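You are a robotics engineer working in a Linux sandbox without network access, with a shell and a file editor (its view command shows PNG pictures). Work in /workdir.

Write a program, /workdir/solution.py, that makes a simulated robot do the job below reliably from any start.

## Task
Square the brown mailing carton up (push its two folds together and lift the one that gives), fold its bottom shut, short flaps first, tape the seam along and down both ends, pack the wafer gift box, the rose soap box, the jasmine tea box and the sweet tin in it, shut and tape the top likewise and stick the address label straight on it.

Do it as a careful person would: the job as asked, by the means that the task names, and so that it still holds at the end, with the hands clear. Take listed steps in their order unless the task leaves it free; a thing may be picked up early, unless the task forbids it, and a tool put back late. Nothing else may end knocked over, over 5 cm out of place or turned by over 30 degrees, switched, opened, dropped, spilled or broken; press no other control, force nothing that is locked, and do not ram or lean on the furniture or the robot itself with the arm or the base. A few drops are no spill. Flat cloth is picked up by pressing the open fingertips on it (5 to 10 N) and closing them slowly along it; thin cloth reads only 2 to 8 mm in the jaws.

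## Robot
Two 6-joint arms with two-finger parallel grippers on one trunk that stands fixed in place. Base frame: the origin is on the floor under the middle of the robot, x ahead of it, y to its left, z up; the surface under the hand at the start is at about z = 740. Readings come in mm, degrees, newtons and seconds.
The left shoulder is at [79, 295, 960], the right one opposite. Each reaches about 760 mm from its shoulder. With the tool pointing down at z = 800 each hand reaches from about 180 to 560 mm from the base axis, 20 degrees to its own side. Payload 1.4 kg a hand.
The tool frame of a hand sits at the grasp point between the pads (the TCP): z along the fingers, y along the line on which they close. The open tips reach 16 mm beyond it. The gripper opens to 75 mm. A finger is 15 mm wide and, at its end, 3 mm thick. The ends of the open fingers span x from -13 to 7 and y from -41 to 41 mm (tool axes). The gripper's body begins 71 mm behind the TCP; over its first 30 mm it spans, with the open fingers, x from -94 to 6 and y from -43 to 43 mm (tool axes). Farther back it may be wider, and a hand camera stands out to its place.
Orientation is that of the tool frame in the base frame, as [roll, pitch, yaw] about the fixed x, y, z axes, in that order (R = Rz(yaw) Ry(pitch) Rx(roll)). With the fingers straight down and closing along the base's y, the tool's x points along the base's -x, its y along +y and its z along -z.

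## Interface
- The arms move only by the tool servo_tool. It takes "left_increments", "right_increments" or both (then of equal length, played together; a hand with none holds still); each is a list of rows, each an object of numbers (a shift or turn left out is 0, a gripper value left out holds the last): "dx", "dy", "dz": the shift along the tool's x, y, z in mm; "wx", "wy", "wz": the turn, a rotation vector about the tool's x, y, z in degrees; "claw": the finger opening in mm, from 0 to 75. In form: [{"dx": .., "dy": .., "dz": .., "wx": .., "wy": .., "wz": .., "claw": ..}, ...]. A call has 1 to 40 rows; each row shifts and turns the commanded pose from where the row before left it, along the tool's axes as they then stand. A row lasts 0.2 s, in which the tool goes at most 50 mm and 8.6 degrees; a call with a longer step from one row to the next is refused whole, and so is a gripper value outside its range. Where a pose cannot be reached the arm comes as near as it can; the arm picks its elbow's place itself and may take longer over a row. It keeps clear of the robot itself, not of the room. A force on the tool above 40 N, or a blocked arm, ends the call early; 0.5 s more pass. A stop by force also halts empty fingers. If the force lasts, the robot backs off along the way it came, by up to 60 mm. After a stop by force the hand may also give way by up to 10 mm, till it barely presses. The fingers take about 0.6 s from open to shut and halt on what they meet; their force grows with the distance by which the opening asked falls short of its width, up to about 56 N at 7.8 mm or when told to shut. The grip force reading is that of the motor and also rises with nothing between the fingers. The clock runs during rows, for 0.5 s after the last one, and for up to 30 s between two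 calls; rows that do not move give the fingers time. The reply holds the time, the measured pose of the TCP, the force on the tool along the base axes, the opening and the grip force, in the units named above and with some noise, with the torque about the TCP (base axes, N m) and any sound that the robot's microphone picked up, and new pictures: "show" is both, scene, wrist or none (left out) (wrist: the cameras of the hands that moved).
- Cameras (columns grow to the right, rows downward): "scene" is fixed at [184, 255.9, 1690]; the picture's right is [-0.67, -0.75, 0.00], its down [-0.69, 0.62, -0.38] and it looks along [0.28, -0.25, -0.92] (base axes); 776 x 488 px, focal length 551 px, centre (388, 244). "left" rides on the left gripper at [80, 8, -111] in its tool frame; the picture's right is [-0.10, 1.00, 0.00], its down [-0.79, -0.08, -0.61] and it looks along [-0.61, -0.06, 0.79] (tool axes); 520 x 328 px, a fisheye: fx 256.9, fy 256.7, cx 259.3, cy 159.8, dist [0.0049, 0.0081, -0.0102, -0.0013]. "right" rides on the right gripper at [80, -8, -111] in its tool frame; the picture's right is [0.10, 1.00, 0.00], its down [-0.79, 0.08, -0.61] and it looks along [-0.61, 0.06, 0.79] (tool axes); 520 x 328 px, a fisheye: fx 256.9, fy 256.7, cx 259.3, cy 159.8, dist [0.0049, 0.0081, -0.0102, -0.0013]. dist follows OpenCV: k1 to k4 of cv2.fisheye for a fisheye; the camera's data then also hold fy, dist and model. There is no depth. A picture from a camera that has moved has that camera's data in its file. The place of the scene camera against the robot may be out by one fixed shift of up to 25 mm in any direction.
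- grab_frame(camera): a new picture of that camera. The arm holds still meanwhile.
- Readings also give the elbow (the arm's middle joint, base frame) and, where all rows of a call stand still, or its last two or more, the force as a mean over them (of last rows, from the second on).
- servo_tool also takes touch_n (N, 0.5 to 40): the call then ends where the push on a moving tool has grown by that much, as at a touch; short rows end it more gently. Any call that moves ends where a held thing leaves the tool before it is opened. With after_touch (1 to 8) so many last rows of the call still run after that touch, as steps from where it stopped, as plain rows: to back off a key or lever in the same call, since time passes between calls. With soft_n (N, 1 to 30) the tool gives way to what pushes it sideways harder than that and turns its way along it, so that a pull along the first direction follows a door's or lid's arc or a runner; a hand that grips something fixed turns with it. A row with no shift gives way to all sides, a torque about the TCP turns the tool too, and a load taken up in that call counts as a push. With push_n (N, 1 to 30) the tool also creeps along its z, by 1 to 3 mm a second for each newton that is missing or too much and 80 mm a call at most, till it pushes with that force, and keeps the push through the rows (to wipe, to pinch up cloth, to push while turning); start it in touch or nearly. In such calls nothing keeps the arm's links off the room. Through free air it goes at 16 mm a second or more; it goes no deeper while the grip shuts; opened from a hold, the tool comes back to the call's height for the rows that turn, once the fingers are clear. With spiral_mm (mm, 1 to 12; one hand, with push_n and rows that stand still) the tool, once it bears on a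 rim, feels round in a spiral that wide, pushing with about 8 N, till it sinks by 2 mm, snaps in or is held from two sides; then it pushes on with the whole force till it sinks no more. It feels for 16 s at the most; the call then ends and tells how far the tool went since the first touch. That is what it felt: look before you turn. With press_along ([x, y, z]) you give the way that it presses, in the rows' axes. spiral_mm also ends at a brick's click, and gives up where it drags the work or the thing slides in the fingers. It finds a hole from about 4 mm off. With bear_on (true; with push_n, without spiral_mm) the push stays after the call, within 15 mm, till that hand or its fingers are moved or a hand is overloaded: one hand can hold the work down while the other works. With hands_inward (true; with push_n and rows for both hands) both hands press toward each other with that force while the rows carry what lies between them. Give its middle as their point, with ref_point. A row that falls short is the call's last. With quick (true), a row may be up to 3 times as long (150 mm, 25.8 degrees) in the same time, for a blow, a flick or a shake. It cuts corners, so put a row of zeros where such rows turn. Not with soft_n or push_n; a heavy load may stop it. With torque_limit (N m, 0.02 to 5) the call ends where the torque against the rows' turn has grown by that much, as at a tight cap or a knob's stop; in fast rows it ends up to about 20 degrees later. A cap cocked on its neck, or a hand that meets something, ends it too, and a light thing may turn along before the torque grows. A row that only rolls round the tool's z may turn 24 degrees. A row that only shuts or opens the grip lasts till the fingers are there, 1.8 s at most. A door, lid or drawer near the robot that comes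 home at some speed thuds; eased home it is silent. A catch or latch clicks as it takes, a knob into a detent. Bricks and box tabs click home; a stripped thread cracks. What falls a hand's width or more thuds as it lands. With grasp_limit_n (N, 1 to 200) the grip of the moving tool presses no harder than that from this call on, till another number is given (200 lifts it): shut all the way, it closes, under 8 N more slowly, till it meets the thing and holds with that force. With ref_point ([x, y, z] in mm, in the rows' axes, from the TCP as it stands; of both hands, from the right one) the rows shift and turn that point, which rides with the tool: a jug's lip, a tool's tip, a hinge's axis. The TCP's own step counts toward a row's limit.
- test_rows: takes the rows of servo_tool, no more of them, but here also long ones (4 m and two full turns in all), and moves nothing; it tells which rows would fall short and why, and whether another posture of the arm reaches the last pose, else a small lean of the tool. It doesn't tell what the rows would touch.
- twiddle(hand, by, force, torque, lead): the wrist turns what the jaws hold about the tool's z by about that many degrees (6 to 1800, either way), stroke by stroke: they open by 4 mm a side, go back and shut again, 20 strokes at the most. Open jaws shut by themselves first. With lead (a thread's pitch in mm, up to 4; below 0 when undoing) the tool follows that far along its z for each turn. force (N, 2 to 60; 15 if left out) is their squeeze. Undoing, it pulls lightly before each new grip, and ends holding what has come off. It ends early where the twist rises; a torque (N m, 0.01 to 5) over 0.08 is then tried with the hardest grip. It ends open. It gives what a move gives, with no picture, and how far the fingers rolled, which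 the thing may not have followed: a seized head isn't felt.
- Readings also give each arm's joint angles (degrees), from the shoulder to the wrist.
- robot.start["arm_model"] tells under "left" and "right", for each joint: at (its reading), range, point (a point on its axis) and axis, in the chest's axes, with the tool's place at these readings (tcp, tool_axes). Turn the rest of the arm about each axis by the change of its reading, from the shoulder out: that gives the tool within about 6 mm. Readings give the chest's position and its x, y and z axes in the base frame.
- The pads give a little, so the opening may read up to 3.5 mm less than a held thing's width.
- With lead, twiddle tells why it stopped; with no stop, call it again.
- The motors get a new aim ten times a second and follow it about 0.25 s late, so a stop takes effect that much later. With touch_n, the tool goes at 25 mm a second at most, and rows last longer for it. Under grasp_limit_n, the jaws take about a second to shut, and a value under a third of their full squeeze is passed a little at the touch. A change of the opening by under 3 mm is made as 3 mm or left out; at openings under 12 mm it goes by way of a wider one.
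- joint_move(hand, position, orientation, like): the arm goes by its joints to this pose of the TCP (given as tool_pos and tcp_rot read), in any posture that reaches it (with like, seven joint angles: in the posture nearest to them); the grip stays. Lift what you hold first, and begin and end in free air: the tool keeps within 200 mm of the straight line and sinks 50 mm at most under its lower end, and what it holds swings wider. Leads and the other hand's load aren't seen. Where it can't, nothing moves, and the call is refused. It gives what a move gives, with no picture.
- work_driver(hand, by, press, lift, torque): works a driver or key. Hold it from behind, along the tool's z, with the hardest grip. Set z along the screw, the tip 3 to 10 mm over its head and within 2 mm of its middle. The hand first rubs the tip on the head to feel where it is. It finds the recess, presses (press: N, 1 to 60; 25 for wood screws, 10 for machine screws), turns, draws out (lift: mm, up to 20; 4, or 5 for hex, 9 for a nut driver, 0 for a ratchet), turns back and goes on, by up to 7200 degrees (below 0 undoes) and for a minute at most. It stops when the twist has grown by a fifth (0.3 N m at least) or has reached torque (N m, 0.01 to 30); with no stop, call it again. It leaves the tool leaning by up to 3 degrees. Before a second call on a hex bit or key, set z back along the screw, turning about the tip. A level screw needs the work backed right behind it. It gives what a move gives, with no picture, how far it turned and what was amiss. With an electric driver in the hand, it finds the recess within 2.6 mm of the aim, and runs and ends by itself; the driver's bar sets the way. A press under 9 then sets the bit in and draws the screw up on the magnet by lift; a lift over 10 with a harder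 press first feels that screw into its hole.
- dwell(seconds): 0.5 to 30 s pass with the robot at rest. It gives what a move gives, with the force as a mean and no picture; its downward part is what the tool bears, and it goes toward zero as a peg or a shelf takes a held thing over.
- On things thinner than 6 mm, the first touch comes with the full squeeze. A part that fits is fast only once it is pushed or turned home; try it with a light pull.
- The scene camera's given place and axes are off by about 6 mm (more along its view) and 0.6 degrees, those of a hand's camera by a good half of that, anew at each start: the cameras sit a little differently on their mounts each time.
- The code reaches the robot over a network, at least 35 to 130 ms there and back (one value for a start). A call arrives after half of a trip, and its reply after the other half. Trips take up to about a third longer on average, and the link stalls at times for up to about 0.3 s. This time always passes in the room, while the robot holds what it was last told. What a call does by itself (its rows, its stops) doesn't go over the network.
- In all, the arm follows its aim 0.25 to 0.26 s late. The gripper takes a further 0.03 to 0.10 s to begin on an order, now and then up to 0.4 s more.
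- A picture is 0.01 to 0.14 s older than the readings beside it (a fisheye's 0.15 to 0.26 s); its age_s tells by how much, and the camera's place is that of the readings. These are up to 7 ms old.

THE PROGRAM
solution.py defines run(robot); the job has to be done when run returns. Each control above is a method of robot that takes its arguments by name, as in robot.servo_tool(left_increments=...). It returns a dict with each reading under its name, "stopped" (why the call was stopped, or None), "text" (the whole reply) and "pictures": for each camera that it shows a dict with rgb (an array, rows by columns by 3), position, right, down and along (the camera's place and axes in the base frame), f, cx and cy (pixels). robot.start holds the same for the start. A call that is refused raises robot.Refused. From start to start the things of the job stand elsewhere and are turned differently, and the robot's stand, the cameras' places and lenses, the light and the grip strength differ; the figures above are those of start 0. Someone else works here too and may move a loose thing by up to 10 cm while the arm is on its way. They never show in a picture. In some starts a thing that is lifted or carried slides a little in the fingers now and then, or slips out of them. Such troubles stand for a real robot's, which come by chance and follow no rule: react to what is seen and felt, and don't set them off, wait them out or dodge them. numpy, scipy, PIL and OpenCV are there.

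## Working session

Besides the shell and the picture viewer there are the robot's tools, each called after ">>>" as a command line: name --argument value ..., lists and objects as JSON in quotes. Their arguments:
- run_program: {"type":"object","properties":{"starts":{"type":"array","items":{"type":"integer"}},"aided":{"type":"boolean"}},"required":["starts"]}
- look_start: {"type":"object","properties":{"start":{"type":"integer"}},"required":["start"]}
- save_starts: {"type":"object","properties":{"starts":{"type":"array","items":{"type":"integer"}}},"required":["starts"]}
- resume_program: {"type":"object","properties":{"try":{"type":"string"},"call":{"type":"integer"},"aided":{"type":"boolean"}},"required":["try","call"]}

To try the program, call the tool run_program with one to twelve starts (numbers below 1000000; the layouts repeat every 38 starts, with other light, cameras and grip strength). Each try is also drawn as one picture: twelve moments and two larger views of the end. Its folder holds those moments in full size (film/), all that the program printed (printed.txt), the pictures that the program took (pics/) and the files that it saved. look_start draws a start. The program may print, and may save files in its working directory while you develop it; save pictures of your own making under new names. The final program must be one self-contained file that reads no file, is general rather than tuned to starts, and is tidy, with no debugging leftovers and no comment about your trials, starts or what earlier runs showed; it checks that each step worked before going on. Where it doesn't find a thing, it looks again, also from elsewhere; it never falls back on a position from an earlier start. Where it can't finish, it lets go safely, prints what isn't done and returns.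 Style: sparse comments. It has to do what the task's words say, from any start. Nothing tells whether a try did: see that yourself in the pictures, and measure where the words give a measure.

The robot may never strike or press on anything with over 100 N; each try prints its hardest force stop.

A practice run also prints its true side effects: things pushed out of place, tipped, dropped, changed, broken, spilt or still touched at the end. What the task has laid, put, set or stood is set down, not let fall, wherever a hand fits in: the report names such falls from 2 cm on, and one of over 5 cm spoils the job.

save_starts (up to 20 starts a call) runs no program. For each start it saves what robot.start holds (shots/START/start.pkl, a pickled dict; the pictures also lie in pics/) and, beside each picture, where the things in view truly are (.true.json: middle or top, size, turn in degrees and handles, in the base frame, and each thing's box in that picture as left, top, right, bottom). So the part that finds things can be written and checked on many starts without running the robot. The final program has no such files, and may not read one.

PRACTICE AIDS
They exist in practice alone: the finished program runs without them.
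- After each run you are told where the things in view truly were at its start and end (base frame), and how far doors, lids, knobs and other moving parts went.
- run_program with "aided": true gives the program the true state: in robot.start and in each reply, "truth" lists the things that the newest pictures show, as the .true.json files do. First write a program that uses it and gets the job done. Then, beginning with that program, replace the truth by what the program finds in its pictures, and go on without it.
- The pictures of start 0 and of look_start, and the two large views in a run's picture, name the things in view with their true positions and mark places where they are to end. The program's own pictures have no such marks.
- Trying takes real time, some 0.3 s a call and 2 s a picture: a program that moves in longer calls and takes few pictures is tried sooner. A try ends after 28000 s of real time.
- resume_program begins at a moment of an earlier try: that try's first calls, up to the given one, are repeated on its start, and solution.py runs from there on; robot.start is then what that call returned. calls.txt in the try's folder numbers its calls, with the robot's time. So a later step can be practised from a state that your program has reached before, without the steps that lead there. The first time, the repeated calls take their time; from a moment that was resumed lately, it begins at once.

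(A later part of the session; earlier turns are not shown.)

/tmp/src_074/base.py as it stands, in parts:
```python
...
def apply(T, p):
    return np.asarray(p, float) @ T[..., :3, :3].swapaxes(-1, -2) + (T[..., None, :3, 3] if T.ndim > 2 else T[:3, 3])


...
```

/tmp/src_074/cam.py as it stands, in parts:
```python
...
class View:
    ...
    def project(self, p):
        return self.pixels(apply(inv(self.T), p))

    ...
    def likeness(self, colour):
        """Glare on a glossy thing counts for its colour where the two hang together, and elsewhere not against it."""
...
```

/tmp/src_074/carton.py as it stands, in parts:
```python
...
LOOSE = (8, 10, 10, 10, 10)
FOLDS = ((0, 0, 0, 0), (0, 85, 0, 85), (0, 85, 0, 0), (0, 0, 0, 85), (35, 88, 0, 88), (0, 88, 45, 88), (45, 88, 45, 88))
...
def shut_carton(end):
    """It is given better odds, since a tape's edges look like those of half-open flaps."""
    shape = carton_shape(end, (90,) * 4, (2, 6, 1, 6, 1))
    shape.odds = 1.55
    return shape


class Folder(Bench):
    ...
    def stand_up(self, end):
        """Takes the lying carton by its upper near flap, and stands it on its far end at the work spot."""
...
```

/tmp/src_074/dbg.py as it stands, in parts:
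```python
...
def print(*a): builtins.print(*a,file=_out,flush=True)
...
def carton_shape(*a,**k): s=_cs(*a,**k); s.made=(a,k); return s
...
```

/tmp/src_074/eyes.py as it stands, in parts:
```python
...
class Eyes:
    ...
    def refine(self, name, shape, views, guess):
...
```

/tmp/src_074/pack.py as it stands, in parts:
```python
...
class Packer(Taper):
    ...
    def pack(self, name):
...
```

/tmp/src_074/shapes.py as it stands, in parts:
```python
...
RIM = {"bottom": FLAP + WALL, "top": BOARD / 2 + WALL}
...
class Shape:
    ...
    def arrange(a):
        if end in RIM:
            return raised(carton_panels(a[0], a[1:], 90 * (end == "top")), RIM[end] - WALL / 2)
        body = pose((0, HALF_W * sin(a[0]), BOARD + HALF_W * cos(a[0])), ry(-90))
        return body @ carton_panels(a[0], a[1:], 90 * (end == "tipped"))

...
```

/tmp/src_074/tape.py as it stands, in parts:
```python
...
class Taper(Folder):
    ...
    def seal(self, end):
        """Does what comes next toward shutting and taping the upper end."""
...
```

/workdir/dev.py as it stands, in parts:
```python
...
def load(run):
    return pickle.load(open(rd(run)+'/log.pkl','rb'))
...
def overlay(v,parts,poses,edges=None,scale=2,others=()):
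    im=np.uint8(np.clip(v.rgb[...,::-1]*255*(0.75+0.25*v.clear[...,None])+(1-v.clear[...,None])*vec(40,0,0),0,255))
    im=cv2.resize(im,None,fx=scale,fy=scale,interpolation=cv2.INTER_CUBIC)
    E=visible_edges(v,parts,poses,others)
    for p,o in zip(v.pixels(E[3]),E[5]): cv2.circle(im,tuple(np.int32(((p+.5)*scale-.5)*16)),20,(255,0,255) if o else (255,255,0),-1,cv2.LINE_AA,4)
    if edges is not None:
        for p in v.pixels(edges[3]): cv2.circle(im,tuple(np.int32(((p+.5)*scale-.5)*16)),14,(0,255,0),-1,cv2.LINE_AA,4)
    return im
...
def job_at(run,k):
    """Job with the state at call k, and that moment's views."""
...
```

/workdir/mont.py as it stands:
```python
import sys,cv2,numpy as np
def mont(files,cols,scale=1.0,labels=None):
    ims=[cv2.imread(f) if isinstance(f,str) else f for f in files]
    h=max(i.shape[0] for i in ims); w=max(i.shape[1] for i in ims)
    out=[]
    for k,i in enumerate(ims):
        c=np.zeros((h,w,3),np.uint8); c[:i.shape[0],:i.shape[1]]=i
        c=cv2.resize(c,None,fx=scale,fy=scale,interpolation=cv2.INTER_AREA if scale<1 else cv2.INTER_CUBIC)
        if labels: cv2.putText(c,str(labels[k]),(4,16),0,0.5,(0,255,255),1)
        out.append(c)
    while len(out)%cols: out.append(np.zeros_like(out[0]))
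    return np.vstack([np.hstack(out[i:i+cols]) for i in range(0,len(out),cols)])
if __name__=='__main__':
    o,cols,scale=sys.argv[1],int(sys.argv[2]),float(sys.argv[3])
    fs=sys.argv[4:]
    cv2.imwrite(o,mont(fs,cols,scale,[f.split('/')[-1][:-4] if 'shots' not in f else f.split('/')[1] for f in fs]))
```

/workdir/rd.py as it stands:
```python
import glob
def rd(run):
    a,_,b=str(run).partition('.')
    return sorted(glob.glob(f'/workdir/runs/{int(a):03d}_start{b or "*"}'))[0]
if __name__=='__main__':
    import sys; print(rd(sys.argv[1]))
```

View /workdir/v/a.png

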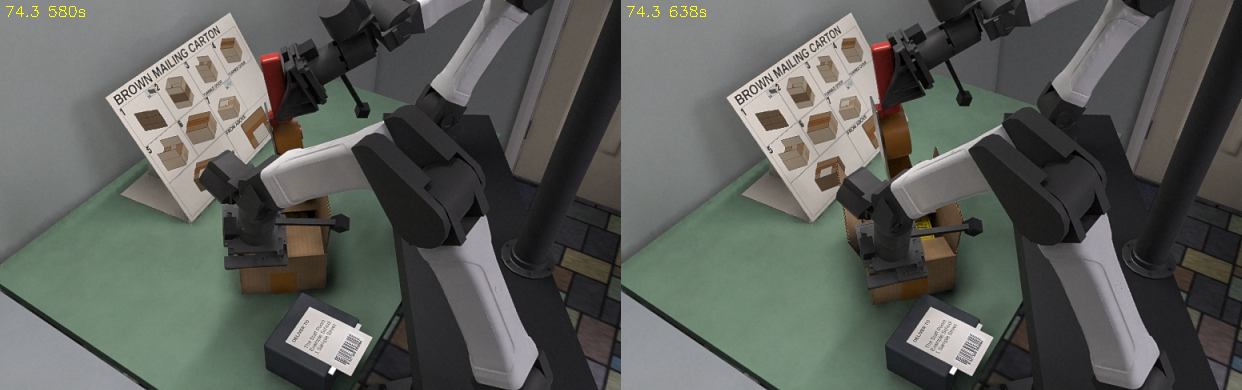

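```bash
cd /workdir && sh s.sh 074.3 530 640 190 | grep -E "carton \[" | cut -c1-150; grep -n "^def fit" -A75 src/cam.py; grep -n "^def visible_edges" -A28 src/cam.py
```

```text
   carton [(846, 0.8, 144, 0)] [ 382 -117] 23 [ 2  2  0 -3  0]
   carton [(823, 0.79, 140, 0)] [ 381 -118] 23 [ 2  3  0 -3  0]
   carton [(830, 0.8, 141, 2), (820, 0.79, 140, 0), (744, 0.77, 142, 4)] [ 381 -118] 23 [ 2  2 -2 -3  0]
   carton [(700, 0.75, 127, 1), (704, 0.73, 123, 0), (704, 0.73, 123, 3)] [ 376 -114] 8 [ 0 93 90 92 90]
   carton [(700, 0.75, 127, 0)] [ 376 -114] 8 [ 0 94 90 92 90]
   carton [(607, 0.72, 113, 5), (635, 0.7, 119, 3), (560, 0.68, 111, 4)] [303 -99] -27 [ 0  0  1 -5 83]
   carton [(812, 0.77, 128, 0), (812, 0.77, 128, 3), (769, 0.75, 122, 5)] [ 334 -128] -16 [ 0 93 90 93 90]
   carton [(625, 0.71, 123, 0)] [ 334 -128] -16 [ 0 93 90 93 90]
   carton [(547, 0.65, 130, 0), (541, 0.64, 130, 0), (288, 0.37, 115, 0)] [ 385 -115] 15 [ 0 94 90 93 90]
200:def fit(views, parts, place, start, leeway, reaches=(14, 8, 5, 3, 2), cameras=None, others=()):
201-    """Varies the numbers that place the parts, and perhaps the cameras, till the edges lie on those in the pictures.
202-    Gives the numbers, the count of edge points that agree, and their share of those that should show."""
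203-    start, leeway = vec(*start), vec(*leeway)
204-    u = np.zeros(len(start))
205-    cameras = cameras or (lambda x: [v.T for v in views])
206-
207-    def errors(u):
208-        x = start + u * leeway
209-        poses = place(x)
210-        return np.concatenate([edge_errors(e, inv(T) @ poses) for e, T in zip(edges, cameras(x))])
211-
212-    for reach in reaches:
213-        poses = place(start + u * leeway)
214-        edges, expected = zip(*[find_edges(v, parts, poses, reach, others) for v in views])
215-        u = least_squares(lambda u: np.r_[softened(errors(u), 0.2 + reach / 4), 2 * u], u, max_nfev=4).x
216-        for v, T in zip(views, cameras(start + u * leeway)):
217-            v.T = T
218-    agree = int((np.abs(errors(u)) < max(1.3, reaches[-1] / 2)).sum())
219-    fit.last = edges, errors(u)
220-    return start + u * leeway, agree, agree / max(sum(expected), 1)
134:def visible_edges(view, parts, poses, others=()):
135-    """Points on the edges that the view shows: part, point and tangent in its axes, ray, way out, on the outline."""
136-    to_camera, found = inv(view.T) @ poses, []
137-    for i, (part, T) in enumerate(zip(parts, to_camera)):
138-        if len(part.points):
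139-            front = (part.normals @ inv(T)[:3, 3] > part.offsets)[part.faces].sum(1)
140-            sharp = part.normals[part.faces].prod(1).sum(1) < 0.5
141-            k = (front == 1) | (front == 2) & sharp
142-            p = apply(T, part.points[k])
143-            out = unit(np.cross(part.tangents[k] @ T[:3, :3].T, p))
144-            out *= np.where(out @ apply(T, part.corners.mean(0)) > 0, -1, 1)[:, None]
145-            found.append((np.full(k.sum(), i), part.points[k], part.tangents[k], p, out, front[k] == 1))
146-    index, points, tangents, p, out, outline = map(np.concatenate, zip(*found))
147-    beside, keep = unit(unit(p) + out * 1.5 / view.f[0]), p[:, 2] > 0.3 * norm(p)
148-    colours = np.array([part.colour for part in parts])[index]
149-    for i, (part, T) in enumerate([*zip(parts, poses), *others]):
150-        C = inv(T) @ view.T
151-        depth = np.where(index == i, np.inf, part.hit(C[:3, 3], beside @ C[:3, :3].T))
152-        keep &= depth > norm(p) + 8
153-        outline &= np.isinf(depth) | (colours != part.colour)
154-    return [a[keep] for a in (index, points, tangents, unit(p), out, outline, colours)]
155-
156-
157-def find_edges(view, parts, poses, reach, others=()):
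158-    """Looks for the model's edges within reach pixels: by colour from afar, by contrast from near."""
159-    index, points, tangents, rays, out, outline, colours = visible_edges(view, parts, poses, others)
160-    step = 0.5 if reach < 4 else 1.0
161-    s = np.arange(-reach - 3, reach + 3.01, step)
162-    px = view.pixels(rays[:, None] + out[:, None] * s[:, None] / view.f[0])
```

```bash
cd /workdir && cat > /tmp/fl.py <<'E'
from dev import *
import re,sys
def cover(views,t):
    tot=[]
    for v in views:
        m=np.zeros((v.h,v.w),np.uint8)
        for part,P in zip(t['shape'].parts,t['T']@t['shape'].arrange(t['angles'])):
            cv2.fillConvexPoly(m,cv2.convexHull(np.int32(np.clip(v.project(apply(P,part.corners)),-3000,3000))),1)
        tot.append((m*v.clear*(2*np.maximum(v.likeness('card'),v.likeness('tape'))-1)).sum())
    return tot
R=[]
for d in sorted(glob.glob('runs/071_*')+glob.glob('runs/074_*'))[PART::2]:
    run=d[5:8]+'.'+d[14:]; L=load(run); out=open(d+'/out.txt').read().split('\n')
    import dev; dev.load=lambda r:L
    for i,l in enumerate(out):
        m=re.match(r'=== (3 stand_up.*done|11 pack.*done|\d+ seal.*round) at call (\d+)',l)
        if not m: continue
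        k=int(m.group(2))
        while k+1<len(L) and ('left_tool_pos' in L[k] or 'left_tool_pos' not in L[k+1]): k+=1
        k0=int(m.group(2))
        try: j,V=job_at(run,k); j0,_=job_at(run,k0)
        except Exception as e: continue
        if len(V)<3: continue
        sh=j0.eyes.shapes['carton']; end=sh.end
        if end not in RIM: continue
        tr={''.join(w[0] for w in t['name'].split()[3:]):t['now'] for t in L[k]['truth'] if 'now' in t and end in t['name']}
        views=list(V.values()); H=[sh,shut_carton(end),*(carton_shape(end,a,LOOSE,sh.angles[0]) for a in FOLDS)]
        T=[j0.eyes.refine('carton',h,views,j0.eyes.places['carton']) for h in H]
        R.append((run,k,end,tr,[(t['count'],t['share'],np.int_(t['angles']),cover(views,t)) for t in T]))
pickle.dump(R,open('/tmp/fl%d.pkl'%PART,'wb')); print(len(R))
E
export OMP_NUM_THREADS=1; (echo PART=0; cat /tmp/fl.py) | python3 - & (echo PART=1; cat /tmp/fl.py) | python3 -; wait; cat > /tmp/e.py <<'E'
import pickle,numpy as np
R=pickle.load(open('/tmp/fl0.pkl','rb'))+pickle.load(open('/tmp/fl1.pkl','rb'))
def cls(l,s): return ('shut' if min(l)>75 else 'short' if min(s)<50 and max(l)<25 else 'half' if max(l)>25 else 'open')
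for name,f in (('plain',lambda t,c,i:t[1]**2*t[0]),('odds',lambda t,c,i:t[1]**2*t[0]*(1.55 if t[2][1]>75 else 1)),('c4',lambda t,c,i:t[1]**2*t[0]*c**4),('c10',lambda t,c,i:t[1]**2*t[0]*c**10),('c20',lambda t,c,i:t[1]**2*t[0]*c**20)):
    M=[]
    for run,k,end,tr,H in R:
        l=[v for n,v in tr.items() if n[0] in'fb']; s=[v for n,v in tr.items() if n[0] in'lr']
        if not l or max(t[1] for t in H)<0.6: continue
        true=cls(l,s or [90]); best=max(sum(t[3]) for t in H)
        S=[(f(t,sum(t[3])/best,i),cls(t[2][1::2],t[2][2::2])) for i,t in enumerate(H)]
        M.append((round(max([v for v,c in S if c==true],default=0)/max(v for v,c in S if c!=true),2),run,k,true,max((v,c) for v,c in S if c!=true)[1]))
    M.sort(); print(name,len(M),*[' %.2f %s@%d %s>%s;'%m for m in M[:9]])
E
python3 - < /tmp/e.py
```

```text
82
86
plain 159  0.94 071.16@571 shut>half;  0.96 074.3@565 open>shut;  0.97 071.2@646 shut>half;  0.97 071.2@658 shut>half;  0.98 071.16@559 shut>half;  1.00 071.2@634 shut>half;  1.01 071.16@498 open>short;  1.02 071.16@644 shut>half;  1.02 074.6@550 open>short;
odds 159  0.62 074.3@565 open>shut;  0.97 071.16@498 open>shut;  1.01 074.3@123 open>shut;  1.02 074.6@550 open>short;  1.05 071.3@134 open>short;  1.07 071.12@598 open>short;  1.07 074.24@436 open>short;  1.09 071.16@484 short>open;  1.09 074.18@487 open>short;
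c4 159  0.92 071.16@571 shut>half;  0.98 071.2@658 shut>half;  0.99 071.2@646 shut>half;  1.03 071.16@559 shut>half;  1.08 071.2@634 shut>half;  1.09 071.12@661 shut>half;  1.09 071.16@644 shut>half;  1.11 071.16@583 shut>half;  1.12 071.16@498 open>short;
c10 159  0.90 071.16@571 shut>half;  0.99 071.2@658 shut>half;  1.00 071.2@646 shut>half;  1.11 071.16@559 shut>half;  1.14 071.2@670 shut>half;  1.16 071.12@661 shut>half;  1.21 071.16@644 shut>half;  1.22 071.2@634 shut>half;  1.24 071.16@583 shut>half;
c20 159  0.85 071.16@571 shut>half;  1.01 071.2@658 shut>half;  1.03 071.2@646 shut>half;  1.19 071.2@670 shut>half;  1.27 071.16@559 shut>half;  1.28 071.12@661 shut>half;  1.45 071.16@644 shut>half;  1.46 074.21@616 shut>half;  1.48 071.16@583 shut>half;
```

```bash
cd /workdir && cat > /tmp/e.py <<'E'
from dev import *
R=pickle.load(open('/tmp/fl0.pkl','rb'))+pickle.load(open('/tmp/fl1.pkl','rb'))
for run,k,end,tr,H in R:
    if (run,k) in (('071.16',571),('071.2',658),('074.3',565),('074.21',616)):
        print(run,k,tr)
        for t in sorted(H,key=lambda t:-t[1]**2*t[0])[:4]: print('   ',t[0],round(t[1],2),t[2],np.int_(t[3]))
ims=[]
for run,k in (('71.16',571),('74.3',565)):
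    j,V=job_at(run,k); sh=j.eyes.shapes['carton']; T=j.eyes.places['carton']; row=[]
    for c in V:
        v=V[c]; im=overlay(v,sh.parts,T@sh.arrange(sh.angles),scale=2)
        p=np.int_(v.project(apply(T,(0,0,90)))*2); im=cv2.copyMakeBorder(im,200,200,200,200,0)[p[1]+40:p[1]+360,p[0]+20:p[0]+380]; row.append(im)
    ims.append(np.hstack(row))
cv2.imwrite('v/a.png',np.vstack(ims))
E
python3 - < /tmp/e.py
```

```text
071.2 658 {'ltf': 90.0, 'ftf': 90.3, 'rtf': 90.0, 'btf': 90.3}
    864 0.85 [ 1 59 81 85 76] [13067  5861  8608]
    799 0.87 [ 1 87 89 87 89] [13054  5811  8732]
    869 0.83 [ 1 58 80 59 83] [13059  5800  8386]
    755 0.74 [ 1 43 79  0 88] [12966  5696  7278]
071.16 571 {'rtf': 90.0, 'btf': 90.3, 'ltf': 90.0, 'ftf': 90.3}
    866 0.88 [ 1 69 84 76 81] [12821  6138  8735]
    869 0.86 [ 1 60 84 50 83] [12647  6097  8419]
    821 0.88 [ 0 87 89 87 89] [12746  5941  8862]
    771 0.8 [ 1 19 87 50 82] [12651  5889  6401]
074.21 616 {'rtf': 90.0, 'btf': 90.3, 'ftf': 90.3}
    750 0.84 [ 0 86 89 85 89] [11625  5625  9287]
    750 0.84 [ 0 86 89 85 89] [11625  5625  9287]
    735 0.8 [ 0 59 87 59 87] [11545  5598  9020]
    677 0.72 [ 0 46 87  2 86] [11504  5247  7908]
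074.3 565 {'rtf': 82.5, 'btf': -3.9, 'ftf': 1.3, 'ltf': 80.6}
    700 0.75 [ 0 93 90 92 90] [10970  3601 10431]
    704 0.73 [ 0  0 82 -4 82] [11666  4211 13706]
    704 0.73 [ 0  0 82 -4 82] [11666  4211 13706]
    604 0.7 [ 0  0 82 -4 -3] [ 8279  3551 13646]
```

View /workdir/v/a.png

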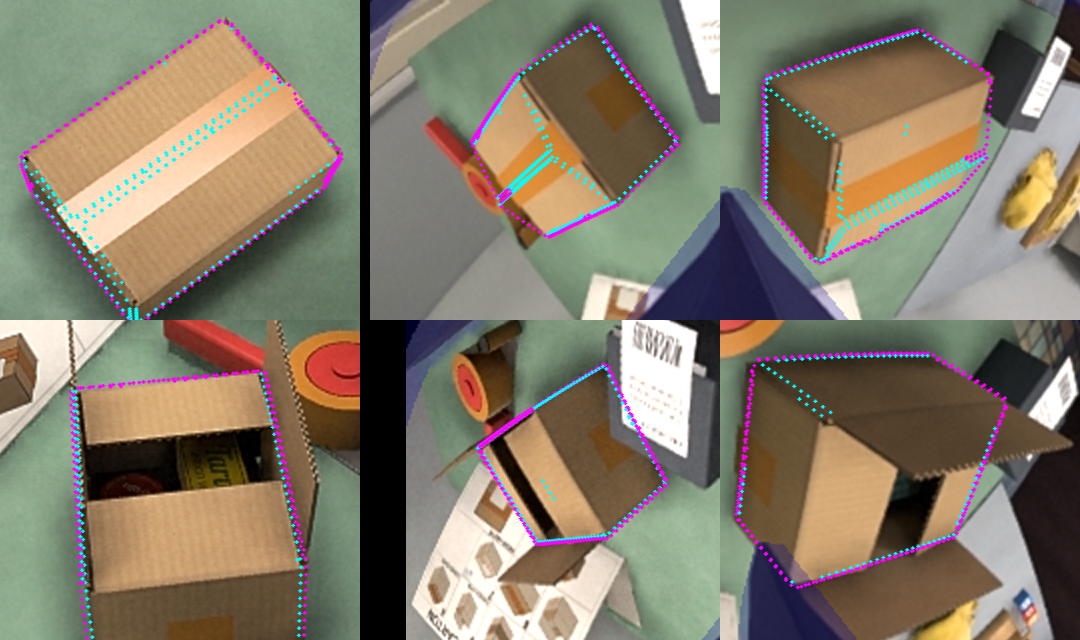

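```bash
cd /workdir && cat > /tmp/e.py <<'E'
import pickle,numpy as np
R=pickle.load(open('/tmp/fl0.pkl','rb'))+pickle.load(open('/tmp/fl1.pkl','rb'))
def cls(l,s): return ('shut' if min(l)>75 else 'short' if min(s)<50 and max(l)<25 else 'half' if max(l)>25 else 'open')
for p,o in ((8,1.3),(8,1.5),(8,1.8),(5,1.5)):
    M=[]
    for run,k,end,tr,H in R:
        l=[v for n,v in tr.items() if n[0] in'fb']; s=[v for n,v in tr.items() if n[0] in'lr']
        if not l or max(t[1] for t in H)<0.6: continue
        true=cls(l,s or [90]); best=max(sum(t[3]) for t in H)
        S=[(t[1]**2*t[0]*(sum(t[3])/best)**p*(o if i==1 else 1),cls(t[2][1::2],t[2][2::2])) for i,t in enumerate(H)]
        M.append((round(max([v for v,c in S if c==true],default=0)/max(v for v,c in S if c!=true),2),run,k,true,max((v,c) for v,c in S if c!=true)[1]))
    M.sort(); print(p,o,*[' %.2f %s@%d %s>%s;'%m for c in('shut','half','open','short') for m in [m for m in M if m[3]==c][:2]])
E
python3 - < /tmp/e.py; sed -n 73,91p src/cam.py
```

```text
8 1.3  1.18 071.16@571 shut>half;  1.28 071.2@658 shut>half;  2.09 074.19@711 half>shut;  2.26 074.19@742 half>shut;  1.25 071.16@498 open>short;  1.28 074.6@550 open>short;  2.82 074.24@422 short>open;  3.04 071.34@436 short>open;
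8 1.5  1.36 071.16@571 shut>half;  1.48 071.2@658 shut>half;  1.81 074.19@711 half>shut;  1.96 074.19@742 half>shut;  1.25 071.16@498 open>short;  1.28 074.6@550 open>short;  2.82 074.24@422 short>open;  3.04 071.34@436 short>open;
8 1.8  1.63 071.16@571 shut>half;  1.77 071.2@658 shut>half;  1.51 074.19@711 half>shut;  1.64 074.19@742 half>shut;  1.25 071.16@498 open>short;  1.28 074.6@550 open>short;  2.82 074.24@422 short>open;  3.04 071.34@436 short>open;
5 1.5  1.38 071.16@571 shut>half;  1.47 071.2@658 shut>half;  1.54 074.19@711 half>shut;  1.66 074.19@742 half>shut;  1.15 071.16@498 open>short;  1.17 074.6@550 open>short;  2.00 074.24@422 short>open;  2.13 071.16@484 short>open;
    def hide(self, points):
        hull = cv2.convexHull(np.int32(np.clip(self.project(points), -3000, 3000)))
        cv2.fillConvexPoly(self.clear, hull, 0)

    def hide_part(self, part):
        rays = self.rays(np.indices((self.w // 4, self.h // 4)).T * 4 + 1.5) @ self.T[:3, :3].T
        self.clear *= cv2.resize(np.float32(np.isinf(part.hit(self.T[:3, 3], rays))), (self.w, self.h))

    def hide_balls(self, middles, radii):
        for p, r in zip(apply(inv(self.T), middles), radii):
            if p[2] > 0.3 * norm(p):
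                at = np.clip(self.pixels(p), -3000, 3000)
                cv2.circle(self.clear, (int(at[0]), int(at[1])), int(self.f[0] * (r + 5) / max(p[2], r)), 0, -1)

    def evidence(self, colour, points):
        """From 1 where the points show the colour to -0.5 where they do not; 0 where they are hidden."""
        px = self.project(points)
        return (1.5 * sample(self.likeness(colour), px) - 0.5) * sample(self.clear, px)
```

```bash
cd /workdir && wc -l src/*.py && cat src/base.py src/cam.py src/room.py
```

```text
   178 src/arms.py
   203 src/base.py
   256 src/bench.py
   220 src/cam.py
   450 src/carton.py
   111 src/dbg.py
   159 src/eyes.py
    56 src/job.py
   138 src/label.py
    73 src/pack.py
   102 src/room.py
   142 src/shapes.py
   147 src/tape.py
    51 src/truth.py
     1 src/x.py
  2287 total
"""Makes up a mailing carton, packs it, tapes it and labels it."""
from contextlib import suppress
from itertools import product

import cv2
import numpy as np
from scipy import ndimage
from scipy.optimize import least_squares
from scipy.sparse.csgraph import dijkstra
from scipy.spatial.transform import Rotation

LEFT, RIGHT = HANDS = ("left", "right")
OTHER = {LEFT: RIGHT, RIGHT: LEFT}
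SIDE = {LEFT: 1.0, RIGHT: -1.0}
UP = np.array([0.0, 0.0, 1.0])
DOWN = np.diag([-1.0, 1.0, -1.0])
TABLE = 740.0


class Trouble(Exception):
    """A step did not work out."""


# ---------------------------------------------------------------- geometry

def vec(*a):
    return np.array(a, float)


def norm(v):
    return np.sqrt(np.einsum("...i,...i", v, v))


def unit(v):
    v = np.asarray(v, float)
    return v / np.maximum(norm(v), 1e-12)[..., None]


def cos(deg):
    return np.cos(np.radians(deg))


def sin(deg):
    return np.sin(np.radians(deg))


def atan(y, x):
    return np.degrees(np.arctan2(y, x))


def wrap(a, period=360.0):
    return (a + period / 2) % period - period / 2


def spin(axis, deg):
    i, j = (axis + 1) % 3, (axis + 2) % 3
    R = np.zeros(np.shape(deg) + (3, 3))
    R[..., axis, axis] = 1
    R[..., i, i] = R[..., j, j] = cos(deg)
    R[..., j, i] = sin(deg)
    R[..., i, j] = -R[..., j, i]
    return R


def rx(deg):
    return spin(0, deg)


def ry(deg):
    return spin(1, deg)


def rz(deg):
    return spin(2, deg)


def turned(w):
    return Rotation.from_rotvec(np.radians(w)).as_matrix()


def rotvec(R):
    return np.degrees(Rotation.from_matrix(R).as_rotvec())


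def pose(p=(0, 0, 0), R=np.eye(3)):
    T = np.zeros(np.broadcast_shapes(np.shape(p)[:-1], R.shape[:-2]) + (4, 4))
    T[..., :3, :3], T[..., :3, 3], T[..., 3, 3] = R, p, 1
    return T


def inv(T):
    return np.linalg.inv(T)


def apply(T, p):
    return np.asarray(p, float) @ T[..., :3, :3].swapaxes(-1, -2) + (T[..., None, :3, 3] if T.ndim > 2 else T[:3, 3])


def shifted(T, d):
    return pose(d) @ T


def raised(T, height):
    return shifted(T, UP * height)


def about(p, R):
    return pose(p, R) @ pose(-np.asarray(p, float))


def heading(T):
    return atan(T[1, 0], T[0, 0])


def placed(x, y, yaw):
    return pose(np.stack(np.broadcast_arrays(x, y, TABLE), -1), rz(yaw))


def blend(A, B, s):
    s = np.asarray(s, float)[..., None]
    return pose(A[:3, 3] * (1 - s) + B[:3, 3] * s, A[:3, :3] @ turned(rotvec(A[:3, :3].T @ B[:3, :3]) * s))


def apart(A, B):
    return norm(A[:3, 3] - B[:3, 3]), norm(rotvec(A[:3, :3].T @ B[:3, :3]))


def axes(z, x):
    """Tool axes with the fingers along z and the camera's side as near to x as may be."""
    z = unit(z)
    x = unit(np.asarray(x, float) - z * np.dot(x, z))
    return np.column_stack([x, np.cross(z, x), z])


def down(yaw=0.0, lean=0.0, roll=0.0):
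    """Fingers down, the camera behind them as seen along yaw; the tips lean ahead and roll to the left."""
    return rz(yaw) @ ry(-lean) @ rx(roll) @ DOWN


def tips(p, R):
    """The tool pose that has the middle between the fingertips at p."""
    return pose(p, R) @ pose((2, 0, -16))


# ---------------------------------------------------------------- arm model

UPPER, FORE, WRIST = 264.0, float(np.hypot(245, 60)), 74.0
FORE_BEND = atan(60, 245)
TOOL = vec(44, 0, 166.3)
Q_LOW = vec(-147, -87, 22, -87, 3, -116)
Q_HIGH = vec(147, 117, 174, 87, 177, 116)
STIFFNESS = vec(80, 80, 80, 10, 10, 10) * 1000 * np.pi / 180


def chain(hand, q):
    """Tool pose, and the place and axis of each joint."""
    q1, q2, q3, q4, q5, q6 = np.moveaxis(np.asarray(q, float), -1, 0)
    R1 = rz(q1)
    base = vec(60, 300 * SIDE[hand], 960) + 0 * R1[..., 0]
    shoulder = base + 20 * R1[..., 0]
    elbow = shoulder + UPPER * (R1 @ ry(q2))[..., 2]
    wrist = elbow + FORE * (R1 @ ry(q2 + q3 - FORE_BEND))[..., 2]
    R4 = R1 @ ry(q2 + q3 + q4 - 180)
    cross = wrist - WRIST * R4[..., 2]
    R = R4 @ rx(90 - q5) @ rz(-q6) @ DOWN
    places = np.stack([base, shoulder, elbow, wrist, cross, cross], -2)
    turns = np.stack([R1[..., 2], R1[..., 1], R1[..., 1], R1[..., 1], -R4[..., 0], R[..., 2]], -2)
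    return pose(cross + R @ TOOL, R), places, turns


def solve(hand, T):
    """Joint angles for poses, and by how many degrees they stay inside their ranges."""
    T = np.asarray(T)
    R = T[..., :3, :3]
    x, y, z = np.moveaxis(T[..., :3, 3] - R @ TOOL - vec(60, 300 * SIDE[hand], 960), -1, 0)
    q1 = atan(y, x)
    M = rz(-q1) @ R @ DOWN
    roll = np.degrees(np.arcsin(np.clip(-M[..., 1, 2], -1, 1)))
    pitch = wrap(atan(M[..., 0, 2], M[..., 2, 2]) + 60) - 60
    r, z = np.hypot(x, y) - 20 + WRIST * sin(pitch), z + WRIST * cos(pitch)
    reach = np.hypot(r, z)
    bend = np.degrees(np.arccos(np.clip((reach ** 2 - UPPER ** 2 - FORE ** 2) / (2 * UPPER * FORE), -1, cos(10))))
    q2 = atan(r, z) - atan(FORE * sin(bend), UPPER + FORE * cos(bend))
    q3 = bend + FORE_BEND
    q = np.stack([q1, q2, q3, pitch + 180 - q2 - q3, 90 - roll, -atan(M[..., 1, 0], M[..., 1, 1])], -1)
    return q, np.minimum(np.minimum(q - Q_LOW, Q_HIGH - q).min(-1), (UPPER + FORE - 3 - reach) * 0.7)


def wind_up(hand, q, force, at):
    """How far the soft joints must be led for the tool to exert a force at one of its points."""
    T, places, turns = chain(hand, q)
    point = T[..., :3, 3] + T[..., :3, :3] @ np.asarray(at, float)
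    return (turns * np.cross(point[..., None, :] - places, np.asarray(force, float))).sum(-1) / STIFFNESS


def pressing(hand, T, force, at=(-2, 0, 14)):
    q = solve(hand, T)[0]
    return chain(hand, q + wind_up(hand, q, force, at))[0]


def read_pose(reply, hand):
    R = Rotation.from_euler("xyz", reply[hand + "_tcp_rot"], degrees=True).as_matrix()
    return pose(reply[hand + "_tool_pos"], R)


# ---------------------------------------------------------------- pictures

# Hue and its tolerance in degrees, range of saturation, range of brightness.
COLOURS = {"card": (31, 11, 0.27, 0.85, 0.1, 2), "tape": (33, 15, 0.22, 2, 0.12, 2),
           "table": (112, 36, 0.1, 0.5, 0.12, 2), "red": (6, 12, 0.28, 2, 0.15, 2),
           "yellow": (55, 11, 0.45, 2, 0.15, 2), "pink": (-20, 30, 0.09, 0.5, 0.2, 2),
           "teal": (170, 22, 0.14, 2, 0.1, 2), "white": (0, 999, -1, 0.14, 0.66, 2),
           "paper": (32, 24, 0.04, 0.2, 0.64, 2), "grey": (0, 999, -1, 0.17, -1, 0.5),
           "dark": (0, 999, -1, 2, -1, 0.33), "black": (0, 999, -1, 2, -1, 0.25),
           "shiny red": (9, 15, 0.27, 2, 0.15, 2), "steel": (0, 999, -1, 0.11, 0.25, 2)}
GLOSSY = ("yellow", "pink", "teal")


class View:
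    """A picture with its camera; T takes camera axes (right, down, along) to the base frame."""

    def __init__(self, pic, gain=1.0):
        self.rgb = np.float32(pic["rgb"] * (gain / 255))
        u, _, vt = np.linalg.svd(np.column_stack([pic["right"], pic["down"], pic["along"]]))
        self.T = self.given = pose(pic["position"], u @ vt)
        self.f = vec(pic["f"], pic.get("fy", pic["f"]))
        self.c = vec(pic["cx"], pic["cy"])
        self.k = np.array(pic["dist"], float) if pic.get("model") == "fisheye" else None
        self.h, self.w = self.rgb.shape[:2]
        self.hsv = cv2.cvtColor(cv2.GaussianBlur(self.rgb, (0, 0), 0.7), cv2.COLOR_RGB2HSV)
        self.clear = np.ones((self.h, self.w), np.float32)
        if self.k is not None:
            self.clear[norm(np.indices((self.w, self.h)).T - self.c) > 272] = 0
        self.maps = {}

    def bent(self, t):
        k, t2 = self.k, t * t
        return t * (1 + t2 * (k[0] + t2 * (k[1] + t2 * (k[2] + t2 * k[3]))))

    def pixels(self, c):
        if self.k is None:
            return c[..., :2] / np.maximum(c[..., 2:], 1e-3) * self.f + self.c
        r = np.maximum(np.hypot(c[..., 0], c[..., 1]), 1e-9)
        t = np.arctan2(r, c[..., 2])
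        d = self.bent(np.minimum(t, 1.3)) + np.maximum(t - 1.3, 0)
        return c[..., :2] * (d / r)[..., None] * self.f + self.c

    def project(self, p):
        return self.pixels(apply(inv(self.T), p))

    def rays(self, px):
        n = (np.asarray(px, float) - self.c) / self.f
        if self.k is None:
            return unit(np.concatenate([n, np.ones(n.shape[:-1] + (1,))], -1))
        grid = np.linspace(0, 1.35, 400)
        t = np.interp(norm(n), self.bent(grid), grid)[..., None]
        return np.concatenate([unit(n) * np.sin(t), np.cos(t)], -1)

    def likeness(self, colour):
        """Glare on a glossy thing counts for its colour where the two hang together, and elsewhere not against it."""
        if colour not in self.maps:
            hue, spread, s_low, s_high, v_low, v_high = COLOURS[colour]
            h, s, v = np.moveaxis(self.hsv, -1, 0)
            paled = np.maximum(v / 0.6 * (colour in GLOSSY), 1)
            inside = [(spread - np.abs(wrap(h - hue))) / 6, (s * paled - s_low) / 0.06, (s_high - s) / 0.06,
                      (v - v_low) / 0.06, (v_high - v) / 0.06]
            like = np.clip(np.min(inside, 0) + 0.5, 0, 1)
            if colour in GLOSSY:
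                glare = (v > 0.62) & ((s < 0.17 * v * v) | (inside[0] > 0) & (s < s_low + 0.03))
                patches = ndimage.label(glare | (like > 0.5))[0].ravel()
                tinted = np.bincount(patches, like.ravel() > 0.7) > 0.12 * np.bincount(patches)
                like = np.maximum(like, glare * np.where(tinted[patches].reshape(v.shape), 1, 0.34 * (v > 0.8)))
            self.maps[colour] = np.float32(like)
        return self.maps[colour]

    def hide(self, points):
        hull = cv2.convexHull(np.int32(np.clip(self.project(points), -3000, 3000)))
        cv2.fillConvexPoly(self.clear, hull, 0)

    def hide_part(self, part):
        rays = self.rays(np.indices((self.w // 4, self.h // 4)).T * 4 + 1.5) @ self.T[:3, :3].T
        self.clear *= cv2.resize(np.float32(np.isinf(part.hit(self.T[:3, 3], rays))), (self.w, self.h))

    def hide_balls(self, middles, radii):
        for p, r in zip(apply(inv(self.T), middles), radii):
            if p[2] > 0.3 * norm(p):
                at = np.clip(self.pixels(p), -3000, 3000)
                cv2.circle(self.clear, (int(at[0]), int(at[1])), int(self.f[0] * (r + 5) / max(p[2], r)), 0, -1)

    def evidence(self, colour, points):
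        """From 1 where the points show the colour to -0.5 where they do not; 0 where they are hidden."""
        px = self.project(points)
        return (1.5 * sample(self.likeness(colour), px) - 0.5) * sample(self.clear, px)


def sample(image, px):
    flat = np.float32(np.clip(px, -9, 3000)).reshape(-1, 2)
    padded = np.resize(flat, (len(flat) // 512 + 1, 512, 2))
    values = cv2.remap(image, padded, None, cv2.INTER_LINEAR).reshape((-1,) + image.shape[2:])
    return values[:len(flat)].reshape(px.shape[:-1] + image.shape[2:])


class Prism:
    """A convex part of a thing: an outline in its own x-y plane, drawn out along z."""

    def __init__(self, outline, low, high, colour, rings=(0, 1), uprights=True, only=None):
        outline, n = np.array(outline, float), len(outline)
        ring = [np.c_[outline, np.full(n, z)] for z in (low, high)]
        sides = unit(np.cross(np.roll(ring[0], -1, 0) - ring[0], UP))
        self.colour, self.corners = colour, np.vstack(ring)
        self.normals = np.vstack([sides, -UP, UP])
        self.offsets = np.r_[(sides * ring[0]).sum(1), -low, high]
        edges = [(ring[k][i], ring[k][(i + 1) % n], (i, n + k)) for k in rings for i in only or range(n)]
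        edges += [(ring[0][i], ring[1][i], ((i - 1) % n, i)) for i in range(n * uprights)]
        points = [(a + (b - a) * (i + 0.5) / count, unit(b - a), faces) for a, b, faces in edges
                  for count in [int(norm(b - a) / 8 + 0.3)] for i in range(count)]
        self.points, self.tangents, self.faces = (np.array([p[k] for p in points]) for k in range(3))

    def hit(self, origin, rays):
        """How far the rays, in the part's own axes, go before they enter it."""
        rate, room = rays @ self.normals.T, self.offsets - self.normals @ origin
        t = room / np.where(np.abs(rate) < 1e-9, 1e-9, rate)
        enter, leave = np.where(rate < 0, t, 0).max(-1), np.where(rate >= 0, t, 1e9).min(-1)
        return np.where(enter < leave, enter, np.inf)


def slab(low, high, colour, **edges):
    (a, b, c), (x, y, z) = low, high
    return Prism([(a, b), (x, b), (x, y), (a, y)], c, z, colour, **edges)


def drum(middle, radius, low, high, colour, **edges):
    turn = np.linspace(0, 360, int(radius * 0.6) + 3, endpoint=False)
    return Prism(np.c_[cos(turn), sin(turn)] * radius + middle[:2], low, high, colour, **edges)


def visible_edges(view, parts, poses, others=()):
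    """Points on the edges that the view shows: part, point and tangent in its axes, ray, way out, on the outline."""
    to_camera, found = inv(view.T) @ poses, []
    for i, (part, T) in enumerate(zip(parts, to_camera)):
        if len(part.points):
            front = (part.normals @ inv(T)[:3, 3] > part.offsets)[part.faces].sum(1)
            sharp = part.normals[part.faces].prod(1).sum(1) < 0.5
            k = (front == 1) | (front == 2) & sharp
            p = apply(T, part.points[k])
            out = unit(np.cross(part.tangents[k] @ T[:3, :3].T, p))
            out *= np.where(out @ apply(T, part.corners.mean(0)) > 0, -1, 1)[:, None]
            found.append((np.full(k.sum(), i), part.points[k], part.tangents[k], p, out, front[k] == 1))
    index, points, tangents, p, out, outline = map(np.concatenate, zip(*found))
    beside, keep = unit(unit(p) + out * 1.5 / view.f[0]), p[:, 2] > 0.3 * norm(p)
    colours = np.array([part.colour for part in parts])[index]
    for i, (part, T) in enumerate([*zip(parts, poses), *others]):
        C = inv(T) @ view.T
        depth = np.where(index == i, np.inf, part.hit(C[:3, 3], beside @ C[:3, :3].T))
        keep &= depth > norm(p) + 8
        outline &= np.isinf(depth) | (colours != part.colour)
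    return [a[keep] for a in (index, points, tangents, unit(p), out, outline, colours)]


def find_edges(view, parts, poses, reach, others=()):
    """Looks for the model's edges within reach pixels: by colour from afar, by contrast from near."""
    index, points, tangents, rays, out, outline, colours = visible_edges(view, parts, poses, others)
    step = 0.5 if reach < 4 else 1.0
    s = np.arange(-reach - 3, reach + 3.01, step)
    px = view.pixels(rays[:, None] + out[:, None] * s[:, None] / view.f[0])
    like = np.zeros(px.shape[:2])
    for colour in set(colours):
        like[colours == colour] = sample(view.likeness(colour), px[colours == colour])
    k = int(3 / step)
    clear = ndimage.minimum_filter1d(sample(view.clear, px), 2 * k + 1)[:, k:-k] > 0.9
    s, rows = s[k:-k], np.arange(len(px))
    if reach < 4:
        rgb = sum(sample(view.rgb, view.pixels(rays[:, None] + (out[:, None] * np.r_[s[0] - 1, s[0] - 0.5, s, s[-1] + 0.5, s[-1] + 1][:, None]
                                                                + np.cross(rays, out)[:, None] * a) / view.f[0])) for a in (-1.5, 0, 1.5)) / 3
        change = rgb[:, 4:] - rgb[:, :-4]
        strength = norm(change - 0.6 * change.mean(-1, keepdims=True)) / (rgb.mean((1, 2))[:, None] + 0.1) * 8
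        score = strength * clear * (like[:, 1:1 - 2 * k] > 0.3) * (1 - 0.5 * (s / reach) ** 2)
    else:
        smooth = ndimage.uniform_filter1d(like, 3)
        strength = smooth[:, 1:-5] - smooth[:, 5:-1]
        score = strength * clear * outline[:, None] * (1 - 0.35 * np.abs(s / reach))
    peak = np.clip(score.argmax(1), 1, len(s) - 2)
    peak = np.clip(peak - 1 + np.stack([strength[rows, peak + d] for d in (-1, 0, 1)]).argmax(0), 1, len(s) - 2)
    a, b, c = (strength[rows, peak + d] for d in (-1, 0, 1))
    offset = s[peak] + step * np.clip((a - c) / np.minimum(2 * (a - 2 * b + c), -1e-6), -1, 1)
    good = (score.max(1) > 0.45) & (b >= np.maximum(a, c))
    seen = unit(rays + out * offset[:, None] / view.f[0])
    expected = int((clear[:, len(s) // 2] & (outline | good)).sum())
    return (index[good], points[good], tangents[good], seen[good] * view.f[0]), expected


def edge_errors(edges, to_camera):
    index, points, tangents, seen = edges
    T = to_camera[index]
    p = np.einsum("nij,nj->ni", T[:, :3, :3], points) + T[:, :3, 3]
    return (unit(np.cross(np.einsum("nij,nj->ni", T[:, :3, :3], tangents), p)) * seen).sum(1)


def softened(errors, scale):
    return np.sign(errors) * np.sqrt(np.log1p((errors / scale) ** 2))


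def fit(views, parts, place, start, leeway, reaches=(14, 8, 5, 3, 2), cameras=None, others=()):
    """Varies the numbers that place the parts, and perhaps the cameras, till the edges lie on those in the pictures.
    Gives the numbers, the count of edge points that agree, and their share of those that should show."""
    start, leeway = vec(*start), vec(*leeway)
    u = np.zeros(len(start))
    cameras = cameras or (lambda x: [v.T for v in views])

    def errors(u):
        x = start + u * leeway
        poses = place(x)
        return np.concatenate([edge_errors(e, inv(T) @ poses) for e, T in zip(edges, cameras(x))])

    for reach in reaches:
        poses = place(start + u * leeway)
        edges, expected = zip(*[find_edges(v, parts, poses, reach, others) for v in views])
        u = least_squares(lambda u: np.r_[softened(errors(u), 0.2 + reach / 4), 2 * u], u, max_nfev=4).x
        for v, T in zip(views, cameras(start + u * leeway)):
            v.T = T
    agree = int((np.abs(errors(u)) < max(1.3, reaches[-1] / 2)).sum())
    fit.last = edges, errors(u)
    return start + u * leeway, agree, agree / max(sum(expected), 1)


# ---------------------------------------------------------------- clearance

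HOLLOW = "carton's inside"


def block(T, low, high):
    low, high = vec(*low), vec(*high)
    return T @ pose((low + high) / 2), np.abs(high - low) / 2


def block_gap(solid, points):
    T, half = solid
    d = np.abs(T[:3, :3].T @ np.reshape(points, (-1, 3)).T - (T[:3, 3] @ T[:3, :3])[:, None]) - half[:, None]
    return (norm(np.maximum(d, 0).T) + np.minimum(d.max(0), 0)).reshape(np.shape(points)[:-1])


def hand_balls(hand, opening):
    h, c = opening / 2, 8 * SIDE[hand]
    half = vec((-2, h + 2, 11, 5), (-5, h + 2, 0, 7), (-2, h + 4, -15, 8), (-22, h + 3, -15, 8), (-5, h + 7, -35, 11),
               (-42, h + 5, -36, 11), (-8, h + 9, -56, 15), (-75, h + 6, -58, 16), (-18, 22, -80, 23), (-72, 22, -80, 23),
               (-85, 47, -76, 12))
    middle = vec((-44, 0, -120, 32), (-44, 0, -175, 36), (20, c, -128, 9), (55, c, -128, 9), (88, c, -123, 19))
    return np.vstack([half, half * vec(1, -1, 1, 1), middle])


def arm_balls(hand, q, on_tool):
    """Middles and radii of balls that cover an arm and what rides on its tool."""
    T, places, turns = chain(hand, q)
    shoulder, elbow, wrist, cross = (places[..., i, :] for i in (1, 2, 3, 4))
    knee = elbow + 55 * np.cross(unit(wrist - elbow), turns[..., 2, :])
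    ahead = -turns[..., 4, :]
    links = [(cross + 65 * ahead, 36), (wrist + 45 * ahead, 38), (wrist, 42), (elbow, 55)]
    links += [(wrist + (knee - wrist) * s, 38) for s in (0.2, 0.4, 0.6, 0.8)]
    links += [(shoulder + (elbow - shoulder) * s, 52) for s in (0.25, 0.5, 0.75)]
    tool = np.einsum("...ij,nj->...ni", T[..., :3, :3], on_tool[:, :3]) + T[..., None, :3, 3]
    return (np.concatenate([tool, np.stack([p for p, _ in links], -2)], -2),
            np.concatenate([on_tool[:, 3], [r for _, r in links]]))


class Room:
    """What the arms must keep clear of."""

    def __init__(self):
        self.solids = {"table": [block(pose(), (100, -1200, 500), (1500, 1200, TABLE))],
                       "robot": [block(pose(), (-300, -435, 700), (172, 435, 864)),
                                 *(block(pose((60, y, 0)), (-50, -60, 800), (48, 60, 915)) for y in (-300, 300)),
                                 block(pose(), (-300, -170, 700), (0, 170, 1800))]}

    def gap(self, points, radii, skip=()):
        least = np.full(points.shape[:-2], 1e3)
        for name, solids in self.solids.items():
            if not name.startswith(tuple(skip)):
                for solid in solids:
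                    least = np.minimum(least, (block_gap(solid, points) - radii).min(-1))
        return least


def balls_gap(a, b):
    squares = norm(a[0])[..., :, None] ** 2 + norm(b[0])[..., None, :] ** 2 - 2 * a[0] @ b[0].swapaxes(-1, -2)
    return (np.sqrt(np.abs(squares)) - a[1][:, None] - b[1]).min((-1, -2))


def find_route(start, goal, gap, margin):
    """Joint waypoints from start to goal that keep the margin as well as the two ends allow."""
    scale = vec(7, 7, 6, 4.5, 3.5, 2.5)
    ends = np.array([start, goal])
    given = gap(ends) - 2

    def free(q):
        needed = (given + 0.12 * norm((q[:, None] - ends) * scale)).min(1)
        return gap(q) >= np.minimum(needed, margin)

    def linked(a, b):
        return free(np.linspace(a, b, int(norm((a - b) * scale) / 14) + 3)).all()

    if linked(start, goal):
        return [start, goal]
    rng = np.random.default_rng(0)
    for spread in (22, 35, 55):
        along = np.clip(rng.uniform(-0.3, 1.3, (500, 1)), 0, 1)
        q = start + (goal - start) * along + rng.normal(size=(500, 6)) * rng.uniform(0.15, 1, (500, 1)) * spread
        q = np.clip(q, Q_LOW + 4, Q_HIGH - 4)
        nodes = np.vstack([ends, q[free(q)][:200]])
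        cost = norm((nodes[:, None] - nodes) * scale) + 15
        checked = set()
        for _ in range(500):
            length, before = dijkstra(cost, indices=0, return_predecessors=True)
            if not np.isfinite(length[1]):
                break
            way = [1]
            while way[0]:
                way.insert(0, before[way[0]])
            for i, j in zip(way, way[1:]):
                if (i, j) not in checked and not linked(nodes[i], nodes[j]):
                    cost[i, j] = cost[j, i] = 0
                    break
                checked.add((i, j))
            else:
                return list(nodes[way])
    return None
```

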